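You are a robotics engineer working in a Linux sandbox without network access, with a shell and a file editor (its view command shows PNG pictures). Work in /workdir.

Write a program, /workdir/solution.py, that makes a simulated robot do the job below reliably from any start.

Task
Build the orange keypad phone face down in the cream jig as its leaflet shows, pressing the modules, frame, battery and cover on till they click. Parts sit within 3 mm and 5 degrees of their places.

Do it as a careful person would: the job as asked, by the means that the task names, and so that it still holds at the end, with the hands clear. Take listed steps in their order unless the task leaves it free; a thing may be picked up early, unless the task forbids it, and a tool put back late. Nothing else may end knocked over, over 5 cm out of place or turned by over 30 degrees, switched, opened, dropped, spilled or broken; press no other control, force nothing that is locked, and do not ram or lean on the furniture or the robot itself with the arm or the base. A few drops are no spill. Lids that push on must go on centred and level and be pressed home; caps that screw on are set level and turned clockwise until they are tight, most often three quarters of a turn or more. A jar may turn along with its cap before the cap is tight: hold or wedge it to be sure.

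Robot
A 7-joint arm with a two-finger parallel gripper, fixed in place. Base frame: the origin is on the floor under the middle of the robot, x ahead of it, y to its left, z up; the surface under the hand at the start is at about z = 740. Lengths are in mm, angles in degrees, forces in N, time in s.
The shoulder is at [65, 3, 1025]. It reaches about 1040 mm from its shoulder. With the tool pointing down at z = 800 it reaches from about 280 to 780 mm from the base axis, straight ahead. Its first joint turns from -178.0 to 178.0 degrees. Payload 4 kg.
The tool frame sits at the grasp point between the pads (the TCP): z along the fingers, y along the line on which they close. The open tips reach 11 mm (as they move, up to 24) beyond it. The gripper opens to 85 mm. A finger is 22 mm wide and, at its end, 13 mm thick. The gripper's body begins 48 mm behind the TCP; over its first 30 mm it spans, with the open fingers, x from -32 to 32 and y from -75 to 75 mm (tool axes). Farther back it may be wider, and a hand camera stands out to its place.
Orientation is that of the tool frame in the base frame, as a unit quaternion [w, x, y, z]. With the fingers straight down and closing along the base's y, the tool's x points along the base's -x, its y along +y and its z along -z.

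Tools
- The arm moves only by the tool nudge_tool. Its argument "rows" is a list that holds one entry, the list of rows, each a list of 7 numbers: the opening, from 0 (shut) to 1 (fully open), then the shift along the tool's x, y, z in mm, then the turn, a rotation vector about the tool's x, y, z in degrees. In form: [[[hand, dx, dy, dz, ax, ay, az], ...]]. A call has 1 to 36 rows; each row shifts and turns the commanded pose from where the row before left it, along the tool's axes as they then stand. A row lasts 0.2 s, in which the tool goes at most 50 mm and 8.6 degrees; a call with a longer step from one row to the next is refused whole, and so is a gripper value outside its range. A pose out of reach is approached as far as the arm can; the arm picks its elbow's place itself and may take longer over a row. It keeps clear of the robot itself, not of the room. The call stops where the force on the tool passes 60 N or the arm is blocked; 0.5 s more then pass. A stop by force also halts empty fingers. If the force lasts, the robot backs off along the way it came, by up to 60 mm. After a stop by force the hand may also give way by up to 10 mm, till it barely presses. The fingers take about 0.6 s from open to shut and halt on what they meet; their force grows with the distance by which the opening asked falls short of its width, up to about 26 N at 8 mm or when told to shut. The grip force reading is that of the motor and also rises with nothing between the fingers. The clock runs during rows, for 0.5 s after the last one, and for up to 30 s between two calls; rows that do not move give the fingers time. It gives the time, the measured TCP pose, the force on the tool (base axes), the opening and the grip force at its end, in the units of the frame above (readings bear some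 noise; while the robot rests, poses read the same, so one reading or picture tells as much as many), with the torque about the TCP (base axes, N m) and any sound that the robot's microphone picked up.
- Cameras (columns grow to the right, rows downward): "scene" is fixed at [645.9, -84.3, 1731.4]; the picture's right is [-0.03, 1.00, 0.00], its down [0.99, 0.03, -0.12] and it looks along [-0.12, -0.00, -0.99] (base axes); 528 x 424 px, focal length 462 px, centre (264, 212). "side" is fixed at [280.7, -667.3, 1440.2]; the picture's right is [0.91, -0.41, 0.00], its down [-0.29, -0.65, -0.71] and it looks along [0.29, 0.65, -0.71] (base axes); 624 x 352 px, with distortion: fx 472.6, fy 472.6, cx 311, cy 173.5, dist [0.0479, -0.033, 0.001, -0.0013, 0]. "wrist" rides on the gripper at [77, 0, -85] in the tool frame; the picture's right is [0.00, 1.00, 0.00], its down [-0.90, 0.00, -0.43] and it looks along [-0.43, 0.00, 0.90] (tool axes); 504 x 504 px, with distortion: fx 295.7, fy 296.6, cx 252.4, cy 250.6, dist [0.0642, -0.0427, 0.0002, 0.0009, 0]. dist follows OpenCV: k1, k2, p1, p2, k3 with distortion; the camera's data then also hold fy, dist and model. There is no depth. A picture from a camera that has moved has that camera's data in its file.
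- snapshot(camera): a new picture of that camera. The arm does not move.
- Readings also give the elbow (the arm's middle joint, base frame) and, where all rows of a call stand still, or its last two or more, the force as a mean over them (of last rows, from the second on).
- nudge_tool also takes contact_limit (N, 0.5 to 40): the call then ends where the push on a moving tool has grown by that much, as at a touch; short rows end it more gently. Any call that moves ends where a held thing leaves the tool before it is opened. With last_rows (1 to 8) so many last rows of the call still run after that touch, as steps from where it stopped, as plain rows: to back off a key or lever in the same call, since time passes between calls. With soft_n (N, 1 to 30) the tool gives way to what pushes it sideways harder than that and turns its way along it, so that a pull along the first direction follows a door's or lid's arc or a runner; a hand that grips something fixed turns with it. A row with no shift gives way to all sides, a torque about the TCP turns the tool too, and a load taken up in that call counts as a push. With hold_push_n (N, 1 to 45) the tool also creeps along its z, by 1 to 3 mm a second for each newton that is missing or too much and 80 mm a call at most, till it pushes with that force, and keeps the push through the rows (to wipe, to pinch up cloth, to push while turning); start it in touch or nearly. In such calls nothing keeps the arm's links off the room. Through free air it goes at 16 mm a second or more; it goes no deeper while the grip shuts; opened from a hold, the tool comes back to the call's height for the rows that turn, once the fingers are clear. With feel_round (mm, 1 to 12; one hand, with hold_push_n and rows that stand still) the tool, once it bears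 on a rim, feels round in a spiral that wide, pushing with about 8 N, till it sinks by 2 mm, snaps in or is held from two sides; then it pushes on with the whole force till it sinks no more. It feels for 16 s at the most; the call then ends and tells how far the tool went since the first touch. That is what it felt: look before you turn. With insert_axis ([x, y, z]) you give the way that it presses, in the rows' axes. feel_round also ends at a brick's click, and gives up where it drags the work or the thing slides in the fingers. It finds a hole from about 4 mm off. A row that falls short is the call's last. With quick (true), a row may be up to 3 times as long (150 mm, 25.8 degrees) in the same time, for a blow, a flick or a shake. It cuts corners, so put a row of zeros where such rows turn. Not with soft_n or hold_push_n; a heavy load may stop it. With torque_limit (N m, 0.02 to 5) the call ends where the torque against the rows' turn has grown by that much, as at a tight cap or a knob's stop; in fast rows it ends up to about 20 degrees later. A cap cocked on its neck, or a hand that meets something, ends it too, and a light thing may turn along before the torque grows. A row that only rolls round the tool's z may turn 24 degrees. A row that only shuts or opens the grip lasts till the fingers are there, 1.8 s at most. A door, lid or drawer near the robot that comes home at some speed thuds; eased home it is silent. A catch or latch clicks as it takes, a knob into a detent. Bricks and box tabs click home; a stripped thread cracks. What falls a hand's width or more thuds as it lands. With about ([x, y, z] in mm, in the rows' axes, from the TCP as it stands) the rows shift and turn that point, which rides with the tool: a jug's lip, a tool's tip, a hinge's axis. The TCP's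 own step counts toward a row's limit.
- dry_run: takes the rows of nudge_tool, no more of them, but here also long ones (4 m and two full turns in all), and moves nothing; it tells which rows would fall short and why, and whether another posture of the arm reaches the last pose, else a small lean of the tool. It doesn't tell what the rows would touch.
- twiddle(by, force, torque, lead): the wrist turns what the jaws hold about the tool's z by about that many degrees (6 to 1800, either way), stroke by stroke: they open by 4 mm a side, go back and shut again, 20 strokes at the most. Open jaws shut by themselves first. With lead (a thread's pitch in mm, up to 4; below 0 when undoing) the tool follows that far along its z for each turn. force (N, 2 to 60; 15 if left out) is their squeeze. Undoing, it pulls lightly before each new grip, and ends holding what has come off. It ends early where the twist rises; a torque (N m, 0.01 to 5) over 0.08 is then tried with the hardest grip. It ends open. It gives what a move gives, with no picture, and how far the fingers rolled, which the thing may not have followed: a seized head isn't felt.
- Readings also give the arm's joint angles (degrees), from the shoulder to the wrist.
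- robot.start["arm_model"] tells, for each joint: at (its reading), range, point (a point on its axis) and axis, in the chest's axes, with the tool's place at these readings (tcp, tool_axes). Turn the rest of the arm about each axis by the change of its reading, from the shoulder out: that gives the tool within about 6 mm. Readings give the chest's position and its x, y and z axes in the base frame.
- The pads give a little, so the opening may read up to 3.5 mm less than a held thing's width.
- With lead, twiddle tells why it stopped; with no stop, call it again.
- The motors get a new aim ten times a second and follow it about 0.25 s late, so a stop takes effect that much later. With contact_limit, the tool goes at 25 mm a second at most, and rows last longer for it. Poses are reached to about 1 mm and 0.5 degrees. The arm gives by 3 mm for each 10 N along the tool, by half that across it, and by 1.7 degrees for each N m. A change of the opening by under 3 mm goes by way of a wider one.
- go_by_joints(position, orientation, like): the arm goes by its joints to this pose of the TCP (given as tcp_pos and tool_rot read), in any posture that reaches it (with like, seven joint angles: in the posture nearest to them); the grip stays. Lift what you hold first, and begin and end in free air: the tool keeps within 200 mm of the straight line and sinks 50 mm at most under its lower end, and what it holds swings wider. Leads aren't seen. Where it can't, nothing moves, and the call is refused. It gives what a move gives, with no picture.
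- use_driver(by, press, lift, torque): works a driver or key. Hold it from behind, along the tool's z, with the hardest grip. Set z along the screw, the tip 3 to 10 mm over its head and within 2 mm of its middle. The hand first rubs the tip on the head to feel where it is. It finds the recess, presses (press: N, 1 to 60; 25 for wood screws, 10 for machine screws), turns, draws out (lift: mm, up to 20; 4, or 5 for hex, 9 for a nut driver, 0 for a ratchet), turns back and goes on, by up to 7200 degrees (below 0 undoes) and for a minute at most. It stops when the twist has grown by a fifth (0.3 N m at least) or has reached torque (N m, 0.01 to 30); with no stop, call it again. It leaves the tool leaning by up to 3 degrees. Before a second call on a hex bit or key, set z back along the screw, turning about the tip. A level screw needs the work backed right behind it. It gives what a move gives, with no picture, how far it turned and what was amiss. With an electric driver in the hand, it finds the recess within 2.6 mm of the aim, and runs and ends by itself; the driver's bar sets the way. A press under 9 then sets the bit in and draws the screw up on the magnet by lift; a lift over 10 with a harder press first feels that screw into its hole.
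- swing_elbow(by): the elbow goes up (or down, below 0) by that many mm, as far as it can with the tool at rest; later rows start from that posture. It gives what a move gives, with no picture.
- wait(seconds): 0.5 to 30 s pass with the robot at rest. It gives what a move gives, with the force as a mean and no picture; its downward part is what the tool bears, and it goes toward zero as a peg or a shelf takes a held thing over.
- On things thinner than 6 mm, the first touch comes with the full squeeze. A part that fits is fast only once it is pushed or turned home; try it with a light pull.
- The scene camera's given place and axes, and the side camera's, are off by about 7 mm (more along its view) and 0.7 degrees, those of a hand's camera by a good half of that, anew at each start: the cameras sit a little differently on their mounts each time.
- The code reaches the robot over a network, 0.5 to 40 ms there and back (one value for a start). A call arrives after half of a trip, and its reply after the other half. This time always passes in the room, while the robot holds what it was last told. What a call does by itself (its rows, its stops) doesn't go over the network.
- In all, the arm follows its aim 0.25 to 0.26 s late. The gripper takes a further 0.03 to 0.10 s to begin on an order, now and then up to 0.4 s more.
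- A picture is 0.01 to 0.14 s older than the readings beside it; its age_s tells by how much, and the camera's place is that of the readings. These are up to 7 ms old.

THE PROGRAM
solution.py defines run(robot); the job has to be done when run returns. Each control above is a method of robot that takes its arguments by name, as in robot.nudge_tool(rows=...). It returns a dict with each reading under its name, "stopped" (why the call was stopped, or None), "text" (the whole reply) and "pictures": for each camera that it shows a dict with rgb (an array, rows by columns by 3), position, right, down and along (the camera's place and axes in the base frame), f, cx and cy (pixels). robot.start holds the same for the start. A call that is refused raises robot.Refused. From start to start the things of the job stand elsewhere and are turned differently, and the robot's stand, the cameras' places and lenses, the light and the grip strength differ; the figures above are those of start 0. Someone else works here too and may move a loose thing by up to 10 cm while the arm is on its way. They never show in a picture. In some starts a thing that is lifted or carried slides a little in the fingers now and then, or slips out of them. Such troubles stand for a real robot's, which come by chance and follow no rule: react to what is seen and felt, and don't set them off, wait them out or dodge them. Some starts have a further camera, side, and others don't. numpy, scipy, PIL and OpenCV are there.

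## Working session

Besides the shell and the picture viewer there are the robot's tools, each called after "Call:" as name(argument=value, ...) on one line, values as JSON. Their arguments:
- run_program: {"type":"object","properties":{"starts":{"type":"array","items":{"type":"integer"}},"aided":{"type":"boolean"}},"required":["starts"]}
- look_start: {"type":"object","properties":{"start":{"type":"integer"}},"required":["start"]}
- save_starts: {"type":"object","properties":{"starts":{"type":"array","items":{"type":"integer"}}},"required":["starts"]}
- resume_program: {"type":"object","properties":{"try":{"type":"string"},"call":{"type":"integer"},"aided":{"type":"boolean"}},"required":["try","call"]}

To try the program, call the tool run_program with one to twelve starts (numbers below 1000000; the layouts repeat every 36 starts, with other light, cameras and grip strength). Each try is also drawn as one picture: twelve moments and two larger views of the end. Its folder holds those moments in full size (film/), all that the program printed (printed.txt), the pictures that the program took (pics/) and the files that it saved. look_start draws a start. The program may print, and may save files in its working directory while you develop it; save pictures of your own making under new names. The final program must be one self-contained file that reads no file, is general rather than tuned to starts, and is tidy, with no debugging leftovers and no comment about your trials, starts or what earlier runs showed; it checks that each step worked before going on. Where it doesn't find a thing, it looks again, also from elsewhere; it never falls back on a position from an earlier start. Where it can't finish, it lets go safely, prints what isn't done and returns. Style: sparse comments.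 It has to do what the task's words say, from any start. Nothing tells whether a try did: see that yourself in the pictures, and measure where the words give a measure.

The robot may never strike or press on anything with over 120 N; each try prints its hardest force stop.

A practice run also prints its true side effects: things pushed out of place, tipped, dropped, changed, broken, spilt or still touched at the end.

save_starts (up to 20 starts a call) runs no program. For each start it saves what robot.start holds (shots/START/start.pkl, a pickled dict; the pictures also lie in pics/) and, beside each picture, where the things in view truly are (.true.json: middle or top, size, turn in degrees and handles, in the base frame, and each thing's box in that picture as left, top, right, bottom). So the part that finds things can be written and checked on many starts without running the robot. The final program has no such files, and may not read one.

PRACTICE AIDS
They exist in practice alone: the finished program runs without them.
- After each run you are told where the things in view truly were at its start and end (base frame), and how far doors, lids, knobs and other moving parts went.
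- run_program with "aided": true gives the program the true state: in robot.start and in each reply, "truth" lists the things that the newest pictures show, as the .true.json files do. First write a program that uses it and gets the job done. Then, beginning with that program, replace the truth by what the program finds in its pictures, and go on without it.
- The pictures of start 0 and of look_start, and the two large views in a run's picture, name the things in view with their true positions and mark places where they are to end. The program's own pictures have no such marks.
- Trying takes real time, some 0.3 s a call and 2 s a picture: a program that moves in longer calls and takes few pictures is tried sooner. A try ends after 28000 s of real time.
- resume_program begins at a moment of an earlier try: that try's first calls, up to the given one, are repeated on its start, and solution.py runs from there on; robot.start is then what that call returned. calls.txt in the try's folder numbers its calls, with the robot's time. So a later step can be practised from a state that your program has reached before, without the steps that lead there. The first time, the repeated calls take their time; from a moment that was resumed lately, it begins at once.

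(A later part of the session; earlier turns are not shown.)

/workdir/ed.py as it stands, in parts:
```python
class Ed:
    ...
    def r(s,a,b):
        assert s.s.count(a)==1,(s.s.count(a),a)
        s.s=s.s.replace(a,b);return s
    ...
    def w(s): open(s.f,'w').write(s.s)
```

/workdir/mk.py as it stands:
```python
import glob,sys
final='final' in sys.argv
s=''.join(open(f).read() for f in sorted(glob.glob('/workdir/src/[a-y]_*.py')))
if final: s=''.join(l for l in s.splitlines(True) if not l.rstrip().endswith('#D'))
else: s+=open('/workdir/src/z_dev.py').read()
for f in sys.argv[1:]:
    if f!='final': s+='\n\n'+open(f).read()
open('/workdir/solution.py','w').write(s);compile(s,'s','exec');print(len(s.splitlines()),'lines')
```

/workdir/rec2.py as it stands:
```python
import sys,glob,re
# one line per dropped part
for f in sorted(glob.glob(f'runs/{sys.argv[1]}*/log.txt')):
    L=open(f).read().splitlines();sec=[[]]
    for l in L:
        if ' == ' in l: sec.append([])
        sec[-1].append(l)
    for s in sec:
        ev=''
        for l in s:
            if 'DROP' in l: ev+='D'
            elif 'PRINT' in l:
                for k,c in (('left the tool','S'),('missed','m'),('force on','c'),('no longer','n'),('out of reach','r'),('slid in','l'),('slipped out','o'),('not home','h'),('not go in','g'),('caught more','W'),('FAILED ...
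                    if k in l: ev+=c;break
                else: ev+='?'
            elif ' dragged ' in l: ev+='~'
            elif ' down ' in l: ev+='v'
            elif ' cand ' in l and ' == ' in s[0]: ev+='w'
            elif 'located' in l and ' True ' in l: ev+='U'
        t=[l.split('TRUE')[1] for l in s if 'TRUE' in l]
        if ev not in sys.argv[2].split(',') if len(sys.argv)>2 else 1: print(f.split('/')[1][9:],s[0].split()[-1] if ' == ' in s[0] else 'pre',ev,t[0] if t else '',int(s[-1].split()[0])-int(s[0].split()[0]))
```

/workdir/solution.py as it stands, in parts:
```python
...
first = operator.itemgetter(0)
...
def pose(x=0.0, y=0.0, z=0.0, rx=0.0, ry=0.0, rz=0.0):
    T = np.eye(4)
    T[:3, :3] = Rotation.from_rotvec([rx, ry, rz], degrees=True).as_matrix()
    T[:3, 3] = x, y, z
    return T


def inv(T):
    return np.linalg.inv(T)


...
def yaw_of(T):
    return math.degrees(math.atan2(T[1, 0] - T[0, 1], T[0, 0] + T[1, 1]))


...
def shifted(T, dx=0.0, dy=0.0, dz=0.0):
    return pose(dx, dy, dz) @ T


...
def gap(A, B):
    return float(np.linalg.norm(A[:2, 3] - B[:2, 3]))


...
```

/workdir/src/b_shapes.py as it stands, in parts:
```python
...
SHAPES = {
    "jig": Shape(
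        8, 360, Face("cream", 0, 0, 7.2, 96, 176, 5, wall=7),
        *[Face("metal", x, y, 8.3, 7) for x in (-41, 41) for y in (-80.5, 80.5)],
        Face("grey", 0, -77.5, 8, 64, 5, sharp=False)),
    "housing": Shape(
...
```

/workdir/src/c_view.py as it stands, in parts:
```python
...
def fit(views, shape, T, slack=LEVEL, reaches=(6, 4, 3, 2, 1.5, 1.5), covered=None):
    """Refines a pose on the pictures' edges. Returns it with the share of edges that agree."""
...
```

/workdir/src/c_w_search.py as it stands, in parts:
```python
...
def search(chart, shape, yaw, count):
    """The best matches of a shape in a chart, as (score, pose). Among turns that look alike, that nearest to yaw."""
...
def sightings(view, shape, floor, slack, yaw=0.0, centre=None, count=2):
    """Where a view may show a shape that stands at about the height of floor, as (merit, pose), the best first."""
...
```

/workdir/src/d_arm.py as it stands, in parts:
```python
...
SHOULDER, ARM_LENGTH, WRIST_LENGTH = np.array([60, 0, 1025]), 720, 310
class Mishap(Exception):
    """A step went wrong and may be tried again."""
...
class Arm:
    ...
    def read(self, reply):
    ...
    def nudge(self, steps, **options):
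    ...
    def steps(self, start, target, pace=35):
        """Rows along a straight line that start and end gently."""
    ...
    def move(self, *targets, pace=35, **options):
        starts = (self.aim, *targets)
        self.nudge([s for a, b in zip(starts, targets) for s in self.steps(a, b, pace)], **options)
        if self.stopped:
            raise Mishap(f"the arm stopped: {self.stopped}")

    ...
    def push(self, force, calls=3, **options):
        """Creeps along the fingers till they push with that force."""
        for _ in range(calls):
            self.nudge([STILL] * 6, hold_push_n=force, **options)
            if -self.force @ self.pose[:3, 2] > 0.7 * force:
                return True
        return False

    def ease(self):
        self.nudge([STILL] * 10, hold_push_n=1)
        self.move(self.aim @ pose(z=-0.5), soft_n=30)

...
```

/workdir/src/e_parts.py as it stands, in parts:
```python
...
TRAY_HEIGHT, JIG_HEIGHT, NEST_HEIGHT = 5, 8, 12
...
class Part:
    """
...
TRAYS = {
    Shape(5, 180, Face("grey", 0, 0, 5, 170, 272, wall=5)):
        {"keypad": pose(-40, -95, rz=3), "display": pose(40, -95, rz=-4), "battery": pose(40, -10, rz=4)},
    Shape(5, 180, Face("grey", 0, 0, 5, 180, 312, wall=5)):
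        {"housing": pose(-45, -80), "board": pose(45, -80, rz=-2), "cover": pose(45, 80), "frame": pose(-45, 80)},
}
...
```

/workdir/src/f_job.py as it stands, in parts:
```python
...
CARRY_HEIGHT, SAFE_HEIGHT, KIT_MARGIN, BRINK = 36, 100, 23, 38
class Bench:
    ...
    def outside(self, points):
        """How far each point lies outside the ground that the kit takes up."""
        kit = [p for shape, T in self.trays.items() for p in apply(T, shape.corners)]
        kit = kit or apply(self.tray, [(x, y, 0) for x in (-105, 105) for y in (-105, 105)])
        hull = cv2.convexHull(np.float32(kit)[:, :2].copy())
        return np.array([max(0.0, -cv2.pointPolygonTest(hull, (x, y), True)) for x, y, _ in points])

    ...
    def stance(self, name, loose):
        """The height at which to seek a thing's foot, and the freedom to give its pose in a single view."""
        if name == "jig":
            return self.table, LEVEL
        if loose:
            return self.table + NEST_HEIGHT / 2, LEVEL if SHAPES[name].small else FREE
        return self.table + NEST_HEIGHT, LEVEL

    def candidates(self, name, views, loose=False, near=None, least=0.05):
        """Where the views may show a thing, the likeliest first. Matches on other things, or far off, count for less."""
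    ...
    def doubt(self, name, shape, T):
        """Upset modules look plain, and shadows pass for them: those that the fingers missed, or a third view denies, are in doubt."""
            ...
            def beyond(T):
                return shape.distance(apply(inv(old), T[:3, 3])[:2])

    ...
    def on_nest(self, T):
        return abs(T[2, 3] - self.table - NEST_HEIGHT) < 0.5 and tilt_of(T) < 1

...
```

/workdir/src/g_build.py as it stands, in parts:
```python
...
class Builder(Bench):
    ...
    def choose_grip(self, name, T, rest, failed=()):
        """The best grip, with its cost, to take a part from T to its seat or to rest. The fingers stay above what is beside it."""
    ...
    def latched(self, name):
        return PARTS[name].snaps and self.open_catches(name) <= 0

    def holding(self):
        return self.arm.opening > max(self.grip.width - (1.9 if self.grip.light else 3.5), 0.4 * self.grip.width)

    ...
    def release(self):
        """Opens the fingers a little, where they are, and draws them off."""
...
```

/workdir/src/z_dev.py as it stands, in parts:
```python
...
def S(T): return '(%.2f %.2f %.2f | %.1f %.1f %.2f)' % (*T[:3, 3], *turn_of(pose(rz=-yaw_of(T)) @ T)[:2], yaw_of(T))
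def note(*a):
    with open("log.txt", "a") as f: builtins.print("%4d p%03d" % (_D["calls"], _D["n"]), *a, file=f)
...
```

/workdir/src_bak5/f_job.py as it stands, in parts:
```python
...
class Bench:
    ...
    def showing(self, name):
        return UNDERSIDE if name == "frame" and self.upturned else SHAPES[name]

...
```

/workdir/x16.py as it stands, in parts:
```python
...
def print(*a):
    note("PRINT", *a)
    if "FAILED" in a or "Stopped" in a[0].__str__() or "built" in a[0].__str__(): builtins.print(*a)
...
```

```bash
cd /workdir; cat > e_tidy.py <<'EOF'
from ed import Ed
(Ed('b_shapes.py')
 .r('''        self.corners = np.array([(x * self.w / 2, y * self.h / 2, z) for x in (-1, 1) for y in (-1, 1) for z in (0, height)])
        self.grid = np.array([(x * self.w, y * self.h, 0) for x in np.linspace(-0.5, 0.5, 17) for y in np.linspace(-0.5, 0.5, 17)])
''','''        self.corners = np.array([(x, y, z) for x, y in self.lattice(2) for z in (0, height)])
        self.grid = np.array([(x, y, 0) for x, y in self.lattice(17)])
''')
 .r('''                rows.append([*p, face.z, *(side * n), 0, *(side * change / (np.linalg.norm(change) + 1e-9)), face.wall, i])
''','''                change = side * change / (np.linalg.norm(change) + 1e-9)
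                rows.append([*p, face.z, *(side * n), 0, *change, face.wall, i])
''')
 .r('''        xy = np.dstack(np.meshgrid(np.linspace(-0.5, 0.5, 41) * self.w, np.linspace(-0.5, 0.5, 41) * self.h)).reshape(-1, 2)
''','''        xy = self.lattice(41)
''')
 .r('''    def paint(self, xy):
''','''    def lattice(self, count):
        return np.array(list(itertools.product(np.linspace(-0.5, 0.5, count), repeat=2))) * (self.w, self.h)

    def paint(self, xy):
''').w())
(Ed('c_view.py')
 .r('''            seen &= ~((s < 1) & (rise > -margin) & (y > half - margin) & (y < half + 9 + margin + 1.2 * np.maximum(rise, 0)))
''','''            outer = half + 9 + 1.2 * np.maximum(rise, 0)
            seen &= ~((s < 1) & (rise > -margin) & (y > half - margin) & (y < outer + margin))
''').w())
(Ed('c_w_search.py')
 .r('''    match = np.average([spots.mean() for spots in shown.values()], weights=[len(spots) ** 0.5 for spots in shown.values()])
''','''    match = np.average([spots.mean() for spots in shown.values()],
                       weights=[len(spots) ** 0.5 for spots in shown.values()])
''')
 .r('''            knocks += [T @ pose(z=shape.top, **{axis: (25 if shape.small else 7) * k}) @ pose(z=-shape.top) for axis in ("rx", "ry") if slack[3]]
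''','''            if slack[3]:
                knocks += [T @ pose(z=shape.top, **{axis: k * tilt}) @ pose(z=-shape.top) for axis in ("rx", "ry")]
''')
 .r('''    T, agree = best(seeds)
''','''    tilt = 25 if shape.small else 7
    T, agree = best(seeds)
''')
 .r("    return sorted(found, key=lambda item: -item[0])\n","    return sorted(found, key=first, reverse=True)\n").w())
(Ed('d_arm.py')
 .r('''        self.read(self.robot.go_by_joints(position=[450, 40, 990], orientation=[0, 1, 0, 0], like=[5, 15, 0, 85, 0, 80, -5]))
''','''        self.read(self.robot.go_by_joints(position=[450, 40, 990], orientation=[0, 1, 0, 0], like=PLAIN_POSTURE))
''')
 .r('''SHOULDER, ARM_LENGTH''','''PLAIN_POSTURE = [5, 15, 0, 85, 0, 80, -5]
SHOULDER, ARM_LENGTH''')
 .r('''        for first in range(0, len(steps), 36):
            rows = [[self.hand, *map(float, step)] for step in steps[first:first + 36]]
''','''        for start in range(0, len(steps), 36):
            rows = [[self.hand, *map(float, step)] for step in steps[start:start + 36]]
''')
 .r("def push(self, force, calls=3, **options):","def push(self, force, calls=3):")
 .r("hold_push_n=force, **options)","hold_push_n=force)")
 .r('''        self.reply, self.opening, self.stopped = reply, reply["width"], reply.get("stopped")
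''','''        self.opening, self.stopped = reply["width"], reply.get("stopped")
''').w())
(Ed('e_parts.py')
 .r('''    "lamp": Part((10.5, 50.1, 7.8), 2.8, 3.5, 1.6, turn=-55, offset=(3.3, 2.3), snaps=True, spot=(0, 0, 8.3), spare="keypad"),
''','''    "lamp": Part((10.5, 50.1, 7.8), 2.8, 3.5, 1.6, turn=-55, offset=(3.3, 2.3), snaps=True, spot=(0, 0, 8.3),
                 spare="keypad"),
''')
 .r('''            width, length = (shape.h, shape.w) if turn % 180 and shape.period else (shape.w, shape.h if shape.period else 6)
''','''            width, length = (shape.w, 6) if not shape.period else (shape.h, shape.w) if turn % 180 else (shape.w, shape.h)
''' if False else '''            width, length = (shape.h, shape.w) if turn % 180 else (shape.w, shape.h)
            if not shape.period:
                length = 6
''')
 .r('''                yield 1 + 3 * abs(share) + abs(skew) / 5, turn + skew, x, y, width, min(part.tips, 0.6), shape.top, False
''','''                cost = 1 + 3 * abs(share) + abs(skew) / 5
                yield cost, turn + skew, x, y, width, min(part.tips, 0.6), shape.top, False
''')
 .r('''            tips = foot + math.radians(11 * abs(lean) + (width / 2 + 10) * abs(roll) if within else -width / 2 * abs(roll))
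            direct = final and not lean and not roll
            ways.append((cost + 4 * (not direct) + min(abs(lean), 15) / 3 + abs(roll) / 6, top, turn, x, y, tips, width, lean, roll, direct))
''','''            rise = 11 * abs(lean) + (width / 2 + 10) * abs(roll) if within else -width / 2 * abs(roll)
            direct = final and not lean and not roll
            extra = 4 * (not direct) + min(abs(lean), 15) / 3 + abs(roll) / 6
            ways.append((cost + extra, top, turn, x, y, foot + math.radians(rise), width, lean, roll, direct))
''').w())
(Ed('f_job.py')
 .r('''"""The height of what lies under or over points, apart from the named thing. Things count as larger by margin."""''',
    '''"""The height of what lies under or over points, the named thing apart. Things count as larger by margin."""''')
 .r('''"""Where the views may show a thing, the likeliest first. Matches on other things, or far off, count for less."""''',
    '''"""Where views may show a thing, the likeliest first. Matches on other things, or far off, count for less."""''')
 .r('''            for merit, T in sightings(view, shape, *self.stance(name, loose), yaw_of(self.tray), count=6 if loose and shape.small else 2):
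''','''            count = 6 if loose and shape.small else 2
            for merit, T in sightings(view, shape, *self.stance(name, loose), yaw_of(self.tray), count=count):
''')
 .r('''"""Upset modules look plain, and shadows pass for them: those that the fingers missed, or a third view denies, are in doubt."""''',
    '''"""Shadows can pass for upset modules: one that the fingers missed, or a third view denies, is in doubt."""''')
 .r('''            new, agree = max((fit([view], shape, T) for T in seeds), key=lambda item: item[1] - 0.003 * gap(item[0], old))
''','''            fits = [fit([view], shape, T) for T in seeds]
            new, agree = max(fits, key=lambda item: item[1] - 0.003 * gap(item[0], old))
''')
 .r('''                riders = [other for other, T in self.where.items() if other != name and self.on_nest(T) and beyond(T) < 0]
                self.where.update({other: new @ inv(old) @ self.where[other] for other in riders})
''','''                self.where.update({other: new @ inv(old) @ T for other, T in self.where.items()
                                   if other != name and self.on_nest(T) and beyond(T) < 0})
''')
 .r('''            found = self.candidates(name, views, near=self.tray @ pose(y=80) if SHAPES[name].small else None, least=0.21)
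''','''            near = self.tray @ pose(y=80) if SHAPES[name].small else None
            found = self.candidates(name, views, near=near, least=0.21)
''')
 .r('''        self.nests = {name: pose(*T[:2, 3], self.table + NEST_HEIGHT, rz=yaw_of(T)) for name, T in self.where.items()}
        for shape, places in TRAYS.items():
            seeds = [shifted(self.nests[name], dz=-NEST_HEIGHT) @ inv(place) for name, place in places.items() if name in self.nests]
            fits = [fit(views, shape, seed) for seed in seeds]
            T = self.trays[shape] = max(fits, key=lambda item: item[1] - 0.01 * min(gap(item[0], seed) for seed in seeds))[0]
            note("tray", [(S(T), round(a, 2)) for T, a in fits], [S(T) for T in seeds])  #D
            self.nests.update({name: shifted(T @ place, dz=NEST_HEIGHT) for name, place in places.items() if name not in self.nests})
''','''        self.find_trays(views)
''')
 .r('''    def take_stock(self):
''','''    def find_trays(self, views):
        """Measures the trays under the parts that have been found, and adds the nests that are empty."""
        self.nests = {name: pose(*T[:2, 3], self.table + NEST_HEIGHT, rz=yaw_of(T)) for name, T in self.where.items()}
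        for shape, places in TRAYS.items():
            seeds = [shifted(self.nests[name], dz=-NEST_HEIGHT) @ inv(place)
                     for name, place in places.items() if name in self.nests]
            fits = [fit(views, shape, seed) for seed in seeds]
            T, _ = max(fits, key=lambda item: item[1] - 0.01 * min(gap(item[0], seed) for seed in seeds))
            note("tray", [(S(T), round(a, 2)) for T, a in fits], [S(T) for T in seeds])  #D
            self.trays[shape] = T
            for name, place in places.items():
                self.nests.setdefault(name, shifted(T @ place, dz=NEST_HEIGHT))

    def take_stock(self):
''').w())
(Ed('g_build.py')
 .r('''        return max(0.0, ((self.outside(hand) - KIT_MARGIN) * low).max()) / 4 + 5 * max(0.0, self.table + 30 - hand[:, 2].min())
''','''        beyond = ((self.outside(hand) - KIT_MARGIN) * low).max()
        return max(0.0, beyond) / 4 + 5 * max(0.0, self.table + 30 - hand[:, 2].min())
''')
 .r('''"""The best grip, with its cost, to take a part from T to its seat or to rest. The fingers stay above what is beside it."""
        shape, best = self.showing[name], (np.inf, None)
''','''"""The best grip, with its cost, to take a part from T to its seat or to rest, clear of what is beside it."""
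        shape, best = self.showing[name], (np.inf, None)
        well_laid = self.on_nest(T) or not shape.small and not failed
''')
 .r("lift < 0.2 and (self.on_nest(T) or not shape.small)):","lift < 0.2 and well_laid):")
 .r('''            cost += lift / 2 + 2 * max(0.0, 3.2 - grip.depth) ** 2 + 20 * (grip.depth < 0.3) + 3 * sum(map(grip.likeness, failed))
''','''            cost += lift / 2 + 2 * max(0.0, 3.2 - grip.depth) ** 2 + 20 * (grip.depth < 0.3)
            cost += 3 * sum(map(grip.likeness, failed))
''')
 .r('''"""Drags a part that gives a poor hold to a better place, under the shut fingers. Tells whether that was worth it."""''',
    '''"""Drags a part that gives a poor hold to a better place, under the shut fingers, if that is worth it."""''')
 .r('''            home = self.latched(name) or min((inv(seat) @ arm.pose @ self.hold)[2, 3], arm.tips - seat[2, 3] - part.rim) < 0.5
''','''            to_go = min((inv(seat) @ arm.pose @ self.hold)[2, 3], arm.tips - seat[2, 3] - part.rim)
            home = self.latched(name) or to_go < 0.5
''')
 .r('''                    ways = [(*self.choose_grip("frame", T, rest, failed), rest) for rest in (nest, jig)[:1 + (gap(T, jig) > 130)]]
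''','''                    rests = (nest, jig) if gap(T, jig) > 130 else (nest,)
                    ways = [(*self.choose_grip("frame", T, rest, failed), rest) for rest in rests]
''')
 .r('''        over = goal @ inv(self.hold) @ pose(z=-4)
''','''        arm, over = self.arm, goal @ inv(self.hold) @ pose(z=-4)
''')
 .r('''        self.arm.move(over, pace=2.5, contact_limit=3)
        self.arm.push(2.5, calls=5)
''','''        arm.nudge(arm.steps(arm.aim, over, pace=2.5), contact_limit=3)
        if arm.stopped and not self.holding():
            raise Mishap(f"the {self.held} slipped out")
        arm.push(2.5, calls=5)
''')
 .r('''        self.arm.ease()
        self.release()

    def let_go''','''        arm.ease()
        self.release()

    def let_go''').w())
EOF
python e_tidy.py && python mk.py final && awk 'length>120{print FNR": "$0}' solution.py; grep -n "\.reply" -r src; python - <<'EOF'
import ast,re,collections
s=open('/workdir/solution.py').read();t=ast.parse(s)
names=collections.Counter()
for n in ast.walk(t):
    if isinstance(n,ast.Name): names[n.id]+=1
    if isinstance(n,ast.Attribute): names[n.attr]+=1
    if isinstance(n,(ast.FunctionDef,ast.ClassDef)): names[n.name]+=1
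print([k for k,v in names.items() if v==1 and (re.search(r'def %s\b|class %s\b|self\.%s\b|^%s\b'%(k,k,k,k),s,re.M))])
# unused args / locals
for f in ast.walk(t):
    if isinstance(f,ast.FunctionDef):
        loads={n.id for n in ast.walk(f) if isinstance(n,ast.Name) and isinstance(n.ctx,ast.Load)}
        st={n.id for n in ast.walk(f) if isinstance(n,ast.Name) and isinstance(n.ctx,ast.Store)}|{a.arg for a in f.args.args}
        u=st-loads-{'_','self'}
        if u: print(f.name,u)
EOF
```

```text
1593 lines
['run']
```

```bash
cd /workdir; python mk.py
```

```text
1644 lines
```

Call:
run_program(starts=[181,182,183,184,185,186,187,188,189,190,191,192], aided=true)

```text
start 181: the program ran to its end; ended at 1047 s after 689 calls; force stops 0; side effects: none; picture: runs/042_start181/film.png
truly, at the start (base frame, mm): front housing middle [535.0, 276.0, 757.0], turned -84.0 degrees; rubber keypad middle [484.0, -48.0, 755.0], turned -90.0 degrees; display module middle [480.0, -128.0, 754.0], turned -97.0 degrees; earpiece middle [620.0, -40.0, 754.0], turned -88.0 degrees; main board middle [544.0, 187.0, 754.0], turned -86.0 degrees; round loudspeaker middle [559.0, -52.0, 755.0], turned -93.0 degrees; camera block middle [647.0, -96.0, 756.0], turned -87.0 degrees; torch lamp middle [645.0, -148.0, 756.0], turned -93.0 degrees; buzzer motor middle [670.0, -42.0, 755.0], turned -98.0 degrees; middle frame middle [694.0, 292.0, 759.0], turned -84.0 degrees; block battery middle [565.0, -132.0, 757.0], turned -89.0 degrees; battery cover middle [703.0, 203.0, 754.0], turned -84.0 degrees; module board middle [577.0, -93.0, 746.0], turned -93.0 degrees; shell board middle [619.0, 240.0, 746.0], turned -84.0 degrees
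truly, at the end (base frame, mm): front housing middle [565.0, 84.0, 753.0], turned -90.0 degrees; rubber keypad middle [533.0, 84.0, 751.0], turned -90.0 degrees; display module middle [587.0, 84.0, 752.0], turned -90.0 degrees; earpiece middle [619.0, 84.0, 752.0], turned -90.0 degrees; main board middle [565.0, 84.0, 756.0], turned -90.0 degrees; round loudspeaker middle [591.0, 84.0, 759.0], turned -91.0 degrees; camera block middle [615.0, 95.0, 760.0], turned -90.0 degrees; torch lamp middle [615.0, 74.0, 760.0], turned -90.0 degrees; buzzer motor middle [512.0, 85.0, 759.0], turned -90.0 degrees; middle frame middle [565.0, 84.0, 760.0], turned -90.0 degrees; block battery middle [547.0, 84.0, 763.0], turned -91.0 degrees; battery cover middle [565.0, 84.0, 767.0], turned -91.0 degrees; module board middle [577.0, -93.0, 746.0], turned -93.0 degrees; shell board middle [619.0, 240.0, 746.0], turned -84.0 degrees; push button middle [505.0, 455.0, 757.0], turned -90.0 degrees; keypad phone leaflet middle [928.0, 73.0, 873.0], turned -91.0 degrees
The phone is built.

start 182: the program ran to its end; ended at 1234 s after 775 calls; force stops 0; side effects: none; picture: runs/042_start182/film.png
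truly, at the start (base frame, mm): front housing middle [591.0, 239.0, 757.0], turned -91.0 degrees; rubber keypad middle [611.0, -90.0, 755.0], turned -81.0 degrees; display module middle [619.0, -170.0, 754.0], turned -88.0 degrees; earpiece middle [744.0, -62.0, 754.0], turned -79.0 degrees; main board middle [588.0, 149.0, 754.0], turned -93.0 degrees; round loudspeaker middle [686.0, -83.0, 755.0], turned -84.0 degrees; camera block middle [779.0, -113.0, 756.0], turned -78.0 degrees; torch lamp middle [784.0, -165.0, 756.0], turned -84.0 degrees; buzzer motor middle [794.0, -57.0, 755.0], turned -89.0 degrees; middle frame middle [759.0, 267.0, 757.0], turned -1.0 degrees; block battery middle [704.0, -161.0, 757.0], turned -80.0 degrees; battery cover middle [748.0, 145.0, 754.0], turned -91.0 degrees; port bung middle [571.0, 439.0, 757.0], turned -87.0 degrees; push button middle [605.0, 405.0, 757.0], turned -90.0 degrees
truly, at the end (base frame, mm): front housing middle [665.0, 34.0, 753.0], turned -90.0 degrees; rubber keypad middle [633.0, 34.0, 751.0], turned -90.0 degrees; display module middle [687.0, 34.0, 752.0], turned -90.0 degrees; earpiece middle [719.0, 34.0, 752.0], turned -90.0 degrees; main board middle [665.0, 34.0, 756.0], turned -90.0 degrees; round loudspeaker middle [691.0, 34.0, 759.0], turned -90.0 degrees; camera block middle [715.0, 45.0, 760.0], turned -90.0 degrees; torch lamp middle [715.0, 24.0, 760.0], turned -90.0 degrees; buzzer motor middle [612.0, 34.0, 759.0], turned -90.0 degrees; middle frame middle [665.0, 34.0, 760.0], turned -90.0 degrees; block battery middle [647.0, 34.0, 763.0], turned -90.0 degrees; battery cover middle [665.0, 34.0, 767.0], turned -90.0 degrees; shell board middle [669.0, 192.0, 746.0], turned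 -91.0 degrees; module board middle [710.0, -120.0, 746.0], turned -84.0 degrees; keypad phone leaflet middle [992.0, 115.0, 873.0], turned -84.0 degrees; push button middle [605.0, 405.0, 757.0], turned -90.0 degrees
the grip on the frame missed
The phone is built.

start 183: the program ran to its end; ended at 1042 s after 673 calls; force stops 0; side effects: none; picture: runs/042_start183/film.png
truly, at the start (base frame, mm): front housing middle [529.0, 344.0, 757.0], turned -96.0 degrees; rubber keypad middle [556.0, -15.0, 755.0], turned -98.0 degrees; display module middle [541.0, -94.0, 754.0], turned -105.0 degrees; earpiece middle [692.0, -26.0, 754.0], turned -96.0 degrees; main board middle [520.0, 255.0, 754.0], turned -98.0 degrees; round loudspeaker middle [630.0, -29.0, 755.0], turned -101.0 degrees; camera block middle [711.0, -86.0, 756.0], turned -95.0 degrees; torch lamp middle [701.0, -137.0, 756.0], turned -101.0 degrees; buzzer motor middle [741.0, -36.0, 755.0], turned -106.0 degrees; middle frame middle [672.0, 121.0, 752.0], turned 69.0 degrees; block battery middle [624.0, -110.0, 757.0], turned -97.0 degrees; battery cover middle [679.0, 239.0, 754.0], turned -96.0 degrees; shell board middle [604.0, 292.0, 746.0], turned -96.0 degrees; push button middle [505.0, 455.0, 757.0], turned -90.0 degrees; port bung middle [471.0, 489.0, 757.0], turned -87.0 degrees; module board middle [642.0, -73.0, 746.0], turned -101.0 degrees
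truly, at the end (base frame, mm): front housing middle [565.0, 85.0, 753.0], turned -90.0 degrees; rubber keypad middle [533.0, 85.0, 751.0], turned -90.0 degrees; display module middle [587.0, 85.0, 752.0], turned -90.0 degrees; earpiece middle [619.0, 85.0, 752.0], turned -90.0 degrees; main board middle [564.0, 85.0, 756.0], turned -90.0 degrees; round loudspeaker middle [591.0, 85.0, 759.0], turned -92.0 degrees; camera block middle [615.0, 96.0, 760.0], turned -90.0 degrees; torch lamp middle [614.0, 75.0, 760.0], turned -91.0 degrees; buzzer motor middle [511.0, 85.0, 759.0], turned -91.0 degrees; middle frame middle [565.0, 85.0, 760.0], turned -90.0 degrees; block battery middle [547.0, 85.0, 763.0], turned -90.0 degrees; battery cover middle [565.0, 85.0, 767.0], turned -90.0 degrees; module board middle [642.0, -73.0, 746.0], turned -101.0 degrees; shell board middle [604.0, 292.0, 746.0], turned -96.0 degrees; push button middle [505.0, 455.0, 757.0], turned -90.0 degrees; keypad phone leaflet middle [922.0, 158.0, 873.0], turned -93.0 degrees
The phone is built.

start 184: the program ran to its end; ended at 1115 s after 727 calls; force stops 0; side effects: none; picture: runs/042_start184/film.png
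truly, at the start (base frame, mm): front housing middle [496.0, 74.0, 757.0], turned -92.0 degrees; rubber keypad middle [470.0, -243.0, 755.0], turned -88.0 degrees; display module middle [468.0, -323.0, 754.0], turned -95.0 degrees; earpiece middle [606.0, -231.0, 754.0], turned -86.0 degrees; main board middle [493.0, -16.0, 754.0], turned -94.0 degrees; round loudspeaker middle [545.0, -245.0, 755.0], turned -91.0 degrees; camera block middle [634.0, -287.0, 756.0], turned -85.0 degrees; torch lamp middle [633.0, -339.0, 756.0], turned -91.0 degrees; buzzer motor middle [656.0, -232.0, 755.0], turned -96.0 degrees; middle frame middle [692.0, 61.0, 759.0], turned 50.0 degrees; block battery middle [553.0, -325.0, 757.0], turned -87.0 degrees; battery cover middle [653.0, -22.0, 754.0], turned -92.0 degrees; push button middle [505.0, 255.0, 757.0], turned -90.0 degrees; shell board middle [575.0, 26.0, 746.0], turned -92.0 degrees; port bung middle [471.0, 289.0, 757.0], turned -87.0 degrees; charge display middle [539.0, 293.0, 757.0], turned -94.0 degrees
truly, at the end (base frame, mm): front housing middle [565.0, -115.0, 753.0], turned -90.0 degrees; rubber keypad middle [534.0, -115.0, 751.0], turned -90.0 degrees; display module middle [587.0, -115.0, 752.0], turned -90.0 degrees; earpiece middle [619.0, -115.0, 752.0], turned -91.0 degrees; main board middle [565.0, -115.0, 756.0], turned -90.0 degrees; round loudspeaker middle [592.0, -115.0, 759.0], turned -91.0 degrees; camera block middle [615.0, -104.0, 760.0], turned -89.0 degrees; torch lamp middle [615.0, -125.0, 760.0], turned -90.0 degrees; buzzer motor middle [512.0, -115.0, 759.0], turned -89.0 degrees; middle frame middle [565.0, -115.0, 760.0], turned -90.0 degrees; block battery middle [547.0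, -116.0, 763.0], turned -90.0 degrees; battery cover middle [565.0, -115.0, 767.0], turned -90.0 degrees; shell board middle [575.0, 26.0, 746.0], turned -92.0 degrees; module board middle [564.0, -285.0, 746.0], turned -91.0 degrees; keypad phone leaflet middle [908.0, -175.0, 873.0], turned -91.0 degrees; push button middle [505.0, 255.0, 757.0], turned -90.0 degrees
The phone is built.

start 185: the program ran to its end; ended at 1222 s after 791 calls; force stops 0; side effects: none; picture: runs/042_start185/film.png
truly, at the start (base frame, mm): front housing middle [537.0, 259.0, 757.0], turned -90.0 degrees; rubber keypad middle [575.0, -101.0, 755.0], turned -76.0 degrees; display module middle [590.0, -180.0, 754.0], turned -83.0 degrees; earpiece middle [704.0, -60.0, 754.0], turned -74.0 degrees; main board middle [537.0, 169.0, 754.0], turned -92.0 degrees; round loudspeaker middle [648.0, -86.0, 755.0], turned -79.0 degrees; camera block middle [744.0, -108.0, 756.0], turned -73.0 degrees; torch lamp middle [754.0, -159.0, 756.0], turned -79.0 degrees; buzzer motor middle [753.0, -50.0, 755.0], turned -84.0 degrees; middle frame middle [653.0, 90.0, 755.0], turned 62.0 degrees; block battery middle [674.0, -163.0, 757.0], turned -75.0 degrees; battery cover middle [697.0, 169.0, 754.0], turned -90.0 degrees; shell board middle [617.0, 214.0, 746.0], turned -90.0 degrees; push button middle [555.0, 405.0, 757.0], turned -90.0 degrees; port bung middle [521.0, 439.0, 757.0], turned -87.0 degrees; charge display middle [589.0, 443.0, 757.0], turned -94.0 degrees
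truly, at the end (base frame, mm): front housing middle [615.0, 35.0, 753.0], turned -90.0 degrees; rubber keypad middle [583.0, 35.0, 751.0], turned -90.0 degrees; display module middle [637.0, 35.0, 752.0], turned -90.0 degrees; earpiece middle [669.0, 35.0, 752.0], turned -90.0 degrees; main board middle [615.0, 34.0, 756.0], turned -90.0 degrees; round loudspeaker middle [642.0, 34.0, 759.0], turned -91.0 degrees; camera block middle [665.0, 46.0, 760.0], turned -89.0 degrees; torch lamp middle [665.0, 25.0, 760.0], turned -89.0 degrees; buzzer motor middle [562.0, 34.0, 759.0], turned -89.0 degrees; middle frame middle [615.0, 35.0, 760.0], turned -90.0 degrees; block battery middle [597.0, 35.0, 763.0], turned -90.0 degrees; battery cover middle [615.0, 35.0, 767.0], turned -90.0 degrees; module board middle [676.0, -122.0, 746.0], turned -79.0 degrees; shell board middle [617.0, 214.0, 746.0], turned -90.0 degrees; push button middle [555.0, 405.0, 757.0], turned -90.0 degrees; power bank sleeve middle [735.0, 395.0, 781.0], turned -87.0 degrees
the arm stopped: stopped in row 4: the held thing left the tool; the commanded pose is now the measured one
The phone is built.

start 186: the program ran to its end; ended at 1020 s after 646 calls; force stops 0; side effects: none; picture: runs/042_start186/film.png
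truly, at the start (base frame, mm): front housing middle [497.0, 233.0, 757.0], turned -90.0 degrees; rubber keypad middle [413.0, -155.0, 755.0], turned -88.0 degrees; display module middle [412.0, -235.0, 754.0], turned -95.0 degrees; earpiece middle [548.0, -142.0, 754.0], turned -86.0 degrees; main board middle [498.0, 143.0, 754.0], turned -92.0 degrees; round loudspeaker middle [488.0, -156.0, 755.0], turned -91.0 degrees; camera block middle [578.0, -197.0, 756.0], turned -85.0 degrees; torch lamp middle [577.0, -249.0, 756.0], turned -91.0 degrees; buzzer motor middle [598.0, -143.0, 755.0], turned -96.0 degrees; middle frame middle [421.0, 13.0, 754.0], turned 55.0 degrees; block battery middle [497.0, -236.0, 757.0], turned -87.0 degrees; battery cover middle [658.0, 144.0, 754.0], turned -90.0 degrees; module board middle [508.0, -197.0, 746.0], turned -91.0 degrees
truly, at the end (base frame, mm): front housing middle [515.0, -15.0, 753.0], turned -90.0 degrees; rubber keypad middle [483.0, -15.0, 751.0], turned -90.0 degrees; display module middle [537.0, -15.0, 752.0], turned -90.0 degrees; main board middle [515.0, -15.0, 756.0], turned -91.0 degrees; round loudspeaker middle [541.0, -15.0, 759.0], turned -91.0 degrees; camera block middle [565.0, -5.0, 760.0], turned -91.0 degrees; torch lamp middle [565.0, -26.0, 760.0], turned -91.0 degrees; middle frame middle [515.0, -15.0, 760.0], turned -91.0 degrees; block battery middle [497.0, -15.0, 763.0], turned -91.0 degrees; battery cover middle [515.0, -15.0, 767.0], turned -91.0 degrees; module board middle [508.0, -197.0, 746.0], turned -91.0 degrees; shell board middle [578.0, 189.0, 746.0], turned -90.0 degrees; push button middle [455.0, 355.0, 757.0], turned -90.0 degrees; keypad phone leaflet middle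 [868.0, 2.0, 873.0], turned -84.0 degrees; power bank sleeve middle [635.0, 345.0, 781.0], turned -87.0 degrees; port bung middle [421.0, 389.0, 757.0], turned -87.0 degrees
The phone is built.

start 187: the program ran to its end; ended at 1276 s after 819 calls; force stops 0; side effects: none; picture: runs/042_start187/film.png
truly, at the start (base frame, mm): front housing middle [603.0, 194.0, 757.0], turned -85.0 degrees; rubber keypad middle [586.0, -160.0, 755.0], turned -87.0 degrees; display module middle [585.0, -240.0, 754.0], turned -94.0 degrees; earpiece middle [721.0, -145.0, 754.0], turned -85.0 degrees; main board middle [610.0, 105.0, 754.0], turned -87.0 degrees; round loudspeaker middle [661.0, -160.0, 755.0], turned -90.0 degrees; camera block middle [751.0, -201.0, 756.0], turned -84.0 degrees; torch lamp middle [750.0, -253.0, 756.0], turned -90.0 degrees; buzzer motor middle [771.0, -146.0, 755.0], turned -95.0 degrees; middle frame middle [776.0, 252.0, 754.0], turned -80.0 degrees; block battery middle [670.0, -240.0, 757.0], turned -86.0 degrees; battery cover middle [770.0, 117.0, 754.0], turned -85.0 degrees; shell board middle [687.0, 156.0, 746.0], turned -85.0 degrees; push button middle [605.0, 355.0, 757.0], turned -90.0 degrees
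truly, at the end (base frame, mm): front housing middle [665.0, -15.0, 753.0], turned -90.0 degrees; rubber keypad middle [634.0, -15.0, 751.0], turned -90.0 degrees; display module middle [687.0, -15.0, 752.0], turned -90.0 degrees; earpiece middle [719.0, -15.0, 752.0], turned -90.0 degrees; main board middle [665.0, -15.0, 756.0], turned -90.0 degrees; round loudspeaker middle [692.0, -15.0, 759.0], turned -90.0 degrees; camera block middle [715.0, -4.0, 760.0], turned -90.0 degrees; torch lamp middle [715.0, -25.0, 760.0], turned -90.0 degrees; buzzer motor middle [612.0, -15.0, 759.0], turned -90.0 degrees; middle frame middle [665.0, -15.0, 760.0], turned -90.0 degrees; block battery middle [647.0, -15.0, 763.0], turned -90.0 degrees; battery cover middle [665.0, -15.0, 767.0], turned -90.0 degrees; shell board middle [687.0, 156.0, 746.0], turned -85.0 degrees; module board middle [681.0, -200.0, 746.0], turned -90.0 degrees; keypad phone leaflet middle [1005.0, -7.0, 873.0], turned -100.0 degrees; push button middle [605.0, 355.0, 757.0], turned -90.0 degrees
the arm stopped: stopped in row 4: the held thing left the tool; the commanded pose is now the measured one
The phone is built.

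start 188: the program ran to its end; ended at 1210 s after 759 calls; force stops 0; side effects: none; picture: runs/042_start188/film.png
truly, at the start (base frame, mm): front housing middle [582.0, 256.0, 757.0], turned -99.0 degrees; rubber keypad middle [595.0, -87.0, 755.0], turned -98.0 degrees; display module middle [580.0, -165.0, 754.0], turned -105.0 degrees; earpiece middle [731.0, -97.0, 754.0], turned -96.0 degrees; main board middle [568.0, 167.0, 754.0], turned -101.0 degrees; round loudspeaker middle [669.0, -101.0, 755.0], turned -101.0 degrees; camera block middle [750.0, -157.0, 756.0], turned -95.0 degrees; torch lamp middle [740.0, -208.0, 756.0], turned -101.0 degrees; buzzer motor middle [780.0, -107.0, 755.0], turned -106.0 degrees; middle frame middle [524.0, 117.0, 755.0], turned 104.0 degrees; block battery middle [664.0, -181.0, 757.0], turned -97.0 degrees; battery cover middle [726.0, 142.0, 754.0], turned -99.0 degrees; shell board middle [654.0, 199.0, 746.0], turned -99.0 degrees; module board middle [681.0, -144.0, 746.0], turned -101.0 degrees
truly, at the end (base frame, mm): front housing middle [615.0, 35.0, 753.0], turned -90.0 degrees; rubber keypad middle [582.0, 34.0, 751.0], turned -90.0 degrees; display module middle [637.0, 35.0, 752.0], turned -90.0 degrees; earpiece middle [669.0, 35.0, 752.0], turned -90.0 degrees; main board middle [615.0, 35.0, 756.0], turned -89.0 degrees; round loudspeaker middle [641.0, 35.0, 759.0], turned -89.0 degrees; camera block middle [665.0, 46.0, 760.0], turned -89.0 degrees; torch lamp middle [665.0, 25.0, 760.0], turned -89.0 degrees; buzzer motor middle [562.0, 34.0, 759.0], turned -89.0 degrees; middle frame middle [615.0, 35.0, 760.0], turned -89.0 degrees; block battery middle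 [597.0, 35.0, 763.0], turned -89.0 degrees; battery cover middle [615.0, 35.0, 767.0], turned -90.0 degrees; shell board middle [654.0, 199.0, 746.0], turned -99.0 degrees; module board middle [681.0, -144.0, 746.0], turned -101.0 degrees; push button middle [555.0, 405.0, 757.0], turned -90.0 degrees; power bank sleeve middle [735.0, 395.0, 781.0], turned -87.0 degrees
the arm stopped: stopped in row 11: the held thing left the tool; the commanded pose is now the measured one
the arm stopped: stopped in row 17: the held thing left the tool; the commanded pose is now the measured one
The phone is built.

start 189: the program ran to its end; ended at 1130 s after 721 calls; force stops 0; side effects: none; picture: runs/042_start189/film.png
truly, at the start (base frame, mm): front housing middle [515.0, 333.0, 757.0], turned -96.0 degrees; rubber keypad middle [515.0, -63.0, 755.0], turned -88.0 degrees; display module middle [513.0, -143.0, 754.0], turned -95.0 degrees; earpiece middle [651.0, -51.0, 754.0], turned -86.0 degrees; main board middle [505.0, 243.0, 754.0], turned -98.0 degrees; round loudspeaker middle [590.0, -65.0, 755.0], turned -91.0 degrees; camera block middle [679.0, -107.0, 756.0], turned -85.0 degrees; torch lamp middle [678.0, -159.0, 756.0], turned -91.0 degrees; buzzer motor middle [701.0, -53.0, 755.0], turned -96.0 degrees; middle frame middle [704.0, 79.0, 751.0], turned 29.0 degrees; block battery middle [598.0, -145.0, 757.0], turned -87.0 degrees; battery cover middle [664.0, 226.0, 754.0], turned -96.0 degrees; module board middle [609.0, -105.0, 746.0], turned -91.0 degrees; shell board middle [589.0, 279.0, 746.0], turned -96.0 degrees
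truly, at the end (base frame, mm): front housing middle [565.0, 85.0, 753.0], turned -90.0 degrees; rubber keypad middle [533.0, 84.0, 751.0], turned -89.0 degrees; display module middle [587.0, 84.0, 752.0], turned -90.0 degrees; earpiece middle [619.0, 85.0, 752.0], turned -91.0 degrees; main board middle [565.0, 84.0, 756.0], turned -90.0 degrees; round loudspeaker middle [591.0, 84.0, 759.0], turned -91.0 degrees; camera block middle [615.0, 95.0, 760.0], turned -89.0 degrees; torch lamp middle [615.0, 74.0, 760.0], turned -91.0 degrees; buzzer motor middle [512.0, 84.0, 759.0], turned -90.0 degrees; middle frame middle [565.0, 85.0, 760.0], turned -90.0 degrees; block battery middle [547.0, 84.0, 763.0], turned -91.0 degrees; battery cover middle [565.0, 85.0, 767.0], turned -90.0 degrees; module board middle [609.0, -105.0, 746.0], turned -91.0 degrees; shell board middle [589.0, 279.0, 746.0], turned -96.0 degrees; keypad phone leaflet middle [932.0, 109.0, 873.0], turned -96.0 degrees; power bank sleeve middle [685.0, 445.0, 781.0], turned -87.0 degrees
The phone is built.

start 190: the program ran to its end; ended at 1145 s after 756 calls; force stops 0; side effects: none; picture: runs/042_start190/film.png
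truly, at the start (base frame, mm): front housing middle [560.0, 318.0, 757.0], turned -86.0 degrees; rubber keypad middle [561.0, -36.0, 755.0], turned -87.0 degrees; display module middle [561.0, -116.0, 754.0], turned -94.0 degrees; earpiece middle [696.0, -20.0, 754.0], turned -85.0 degrees; main board middle [566.0, 228.0, 754.0], turned -88.0 degrees; round loudspeaker middle [636.0, -35.0, 755.0], turned -90.0 degrees; camera block middle [726.0, -75.0, 756.0], turned -84.0 degrees; torch lamp middle [726.0, -127.0, 756.0], turned -90.0 degrees; buzzer motor middle [746.0, -20.0, 755.0], turned -95.0 degrees; middle frame middle [707.0, 92.0, 754.0], turned -31.0 degrees; block battery middle [646.0, -115.0, 757.0], turned -86.0 degrees; battery cover middle [726.0, 239.0, 754.0], turned -86.0 degrees; shell board middle [643.0, 279.0, 746.0], turned -86.0 degrees; push button middle [555.0, 455.0, 757.0], turned -90.0 degrees; port bung middle [521.0, 489.0, 757.0], turned -87.0 degrees; charge display middle [589.0, 493.0, 757.0], turned -94.0 degrees
truly, at the end (base frame, mm): front housing middle [615.0, 84.0, 753.0], turned -90.0 degrees; rubber keypad middle [583.0, 85.0, 751.0], turned -90.0 degrees; display module middle [637.0, 84.0, 752.0], turned -90.0 degrees; earpiece middle [669.0, 84.0, 752.0], turned -90.0 degrees; main board middle [615.0, 84.0, 756.0], turned -90.0 degrees; round loudspeaker middle [642.0, 84.0, 759.0], turned -90.0 degrees; camera block middle [665.0, 95.0, 760.0], turned -90.0 degrees; torch lamp middle [665.0, 74.0, 760.0], turned -90.0 degrees; buzzer motor middle [562.0, 84.0, 759.0], turned -90.0 degrees; middle frame middle [615.0, 84.0, 760.0], turned -91.0 degrees; block battery middle [597.0, 84.0, 763.0], turned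 -91.0 degrees; battery cover middle [615.0, 84.0, 767.0], turned -91.0 degrees; module board middle [656.0, -75.0, 746.0], turned -90.0 degrees; shell board middle [643.0, 279.0, 746.0], turned -86.0 degrees; push button middle [555.0, 455.0, 757.0], turned -90.0 degrees; power bank sleeve middle [735.0, 445.0, 781.0], turned -87.0 degrees
The phone is built.

start 191: the program ran to its end; ended at 1050 s after 667 calls; force stops 0; side effects: none; picture: runs/042_start191/film.png
truly, at the start (base frame, mm): front housing middle [507.0, 168.0, 757.0], turned -93.0 degrees; rubber keypad middle [524.0, -174.0, 755.0], turned -102.0 degrees; display module middle [503.0, -251.0, 754.0], turned -109.0 degrees; earpiece middle [658.0, -196.0, 754.0], turned -100.0 degrees; main board middle [502.0, 78.0, 754.0], turned -95.0 degrees; round loudspeaker middle [596.0, -194.0, 755.0], turned -105.0 degrees; camera block middle [672.0, -257.0, 756.0], turned -99.0 degrees; torch lamp middle [658.0, -307.0, 756.0], turned -105.0 degrees; buzzer motor middle [706.0, -209.0, 755.0], turned -110.0 degrees; middle frame middle [633.0, -31.0, 754.0], turned -113.0 degrees; block battery middle [584.0, -274.0, 757.0], turned -101.0 degrees; battery cover middle [662.0, 70.0, 754.0], turned -93.0 degrees; module board middle [605.0, -238.0, 746.0], turned -105.0 degrees
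truly, at the end (base frame, mm): front housing middle [565.0, -65.0, 753.0], turned -90.0 degrees; rubber keypad middle [533.0, -65.0, 751.0], turned -90.0 degrees; display module middle [587.0, -66.0, 752.0], turned -90.0 degrees; main board middle [565.0, -66.0, 756.0], turned -90.0 degrees; round loudspeaker middle [591.0, -66.0, 759.0], turned -91.0 degrees; camera block middle [615.0, -55.0, 760.0], turned -90.0 degrees; torch lamp middle [615.0, -76.0, 760.0], turned -90.0 degrees; middle frame middle [565.0, -65.0, 760.0], turned -90.0 degrees; block battery middle [547.0, -65.0, 763.0], turned -90.0 degrees; battery cover middle [565.0, -65.0, 767.0], turned -90.0 degrees; module board middle [605.0, -238.0, 746.0], turned -105.0 degrees; shell board middle [585.0, 119.0, 746.0], turned -93.0 degrees; keypad phone leaflet middle [900.0, 12.0, 873.0], turned -98.0 degrees; push button middle [505.0, 305.0, 757.0], turned -90.0 degrees; power bank sleeve middle [685.0, 295.0, 781.0], turned -87.0 degrees; port bung middle [471.0, 339.0, 757.0], turned -87.0 degrees
The phone is built.

start 192: the program ran to its end; ended at 1105 s after 704 calls; force stops 0; side effects: none; picture: runs/042_start192/film.png
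truly, at the start (base frame, mm): front housing middle [494.0, 229.0, 757.0], turned -87.0 degrees; rubber keypad middle [558.0, -152.0, 755.0], turned -92.0 degrees; display module middle [550.0, -232.0, 754.0], turned -99.0 degrees; earpiece middle [694.0, -150.0, 754.0], turned -90.0 degrees; main board middle [498.0, 139.0, 754.0], turned -89.0 degrees; round loudspeaker middle [632.0, -159.0, 755.0], turned -95.0 degrees; camera block middle [718.0, -207.0, 756.0], turned -89.0 degrees; torch lamp middle [714.0, -259.0, 756.0], turned -95.0 degrees; buzzer motor middle [743.0, -154.0, 755.0], turned -100.0 degrees; middle frame middle [532.0, -1.0, 757.0], turned 132.0 degrees; block battery middle [635.0, -240.0, 757.0], turned -91.0 degrees; battery cover middle [658.0, 147.0, 754.0], turned -87.0 degrees; module board middle [649.0, -201.0, 746.0], turned -95.0 degrees
truly, at the end (base frame, mm): front housing middle [565.0, -15.0, 753.0], turned -90.0 degrees; rubber keypad middle [533.0, -15.0, 751.0], turned -90.0 degrees; display module middle [587.0, -15.0, 752.0], turned -90.0 degrees; earpiece middle [619.0, -15.0, 752.0], turned -90.0 degrees; main board middle [565.0, -16.0, 756.0], turned -90.0 degrees; round loudspeaker middle [592.0, -16.0, 759.0], turned -91.0 degrees; camera block middle [615.0, -5.0, 760.0], turned -90.0 degrees; torch lamp middle [615.0, -26.0, 760.0], turned -91.0 degrees; buzzer motor middle [512.0, -16.0, 759.0], turned -90.0 degrees; middle frame middle [565.0, -15.0, 760.0], turned -90.0 degrees; block battery middle [547.0, -15.0, 763.0], turned -90.0 degrees; battery cover middle [565.0, -15.0, 767.0], turned -90.0 degrees; shell board middle [576.0, 188.0, 746.0], turned -87.0 degrees; module board middle [649.0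, -201.0, 746.0], turned -95.0 degrees; power bank sleeve middle [685.0, 345.0, 781.0], turned -87.0 degrees; keypad phone leaflet middle [938.0, -54.0, 873.0], turned -85.0 degrees
The phone is built.
```

```bash
cd /workdir; python rec2.py 042 ''; for d in runs/042_start*; do echo $d snaps $(grep -o "heard:[^']*" $d/log.txt | grep -o -i "snap\|click" | wc -l) pops $(grep -o "heard:[^']*" $d/log.txt | grep -o pop | wc -l) thud $(grep -o "heard:[^']*" $d/log.txt | grep -o thud | wc -l); done; cat runs/042_start*/log.txt | grep -o "heard:[^']*" | sed 's/[0-9.]\+/N/g' | sort | uniq -c
```

```text
182 pre mv  82
182 buzzer v  81
182 camera v  76
182 lamp v  68
183 pre v  60
184 pre v  57
185 pre v  59
185 board Svv  136
186 pre v  58
187 pre v  58
187 board Sv  117
187 buzzer v  104
187 lamp v  83
188 pre Sv  83
188 display S  59
188 buzzer v  86
189 pre v  63
190 pre v  61
191 pre v  58
192 pre v  59
runs/042_start181 snaps 7 pops 0 thud 0
runs/042_start182 snaps 7 pops 0 thud 0
runs/042_start183 snaps 7 pops 0 thud 0
runs/042_start184 snaps 7 pops 0 thud 0
runs/042_start185 snaps 7 pops 0 thud 0
runs/042_start186 snaps 7 pops 0 thud 0
runs/042_start187 snaps 7 pops 0 thud 0
runs/042_start188 snaps 7 pops 0 thud 0
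runs/042_start189 snaps 7 pops 0 thud 0
runs/042_start190 snaps 7 pops 0 thud 0
runs/042_start191 snaps 7 pops 0 thud 0
runs/042_start192 snaps 7 pops 0 thud 0
     84 heard: snap
```

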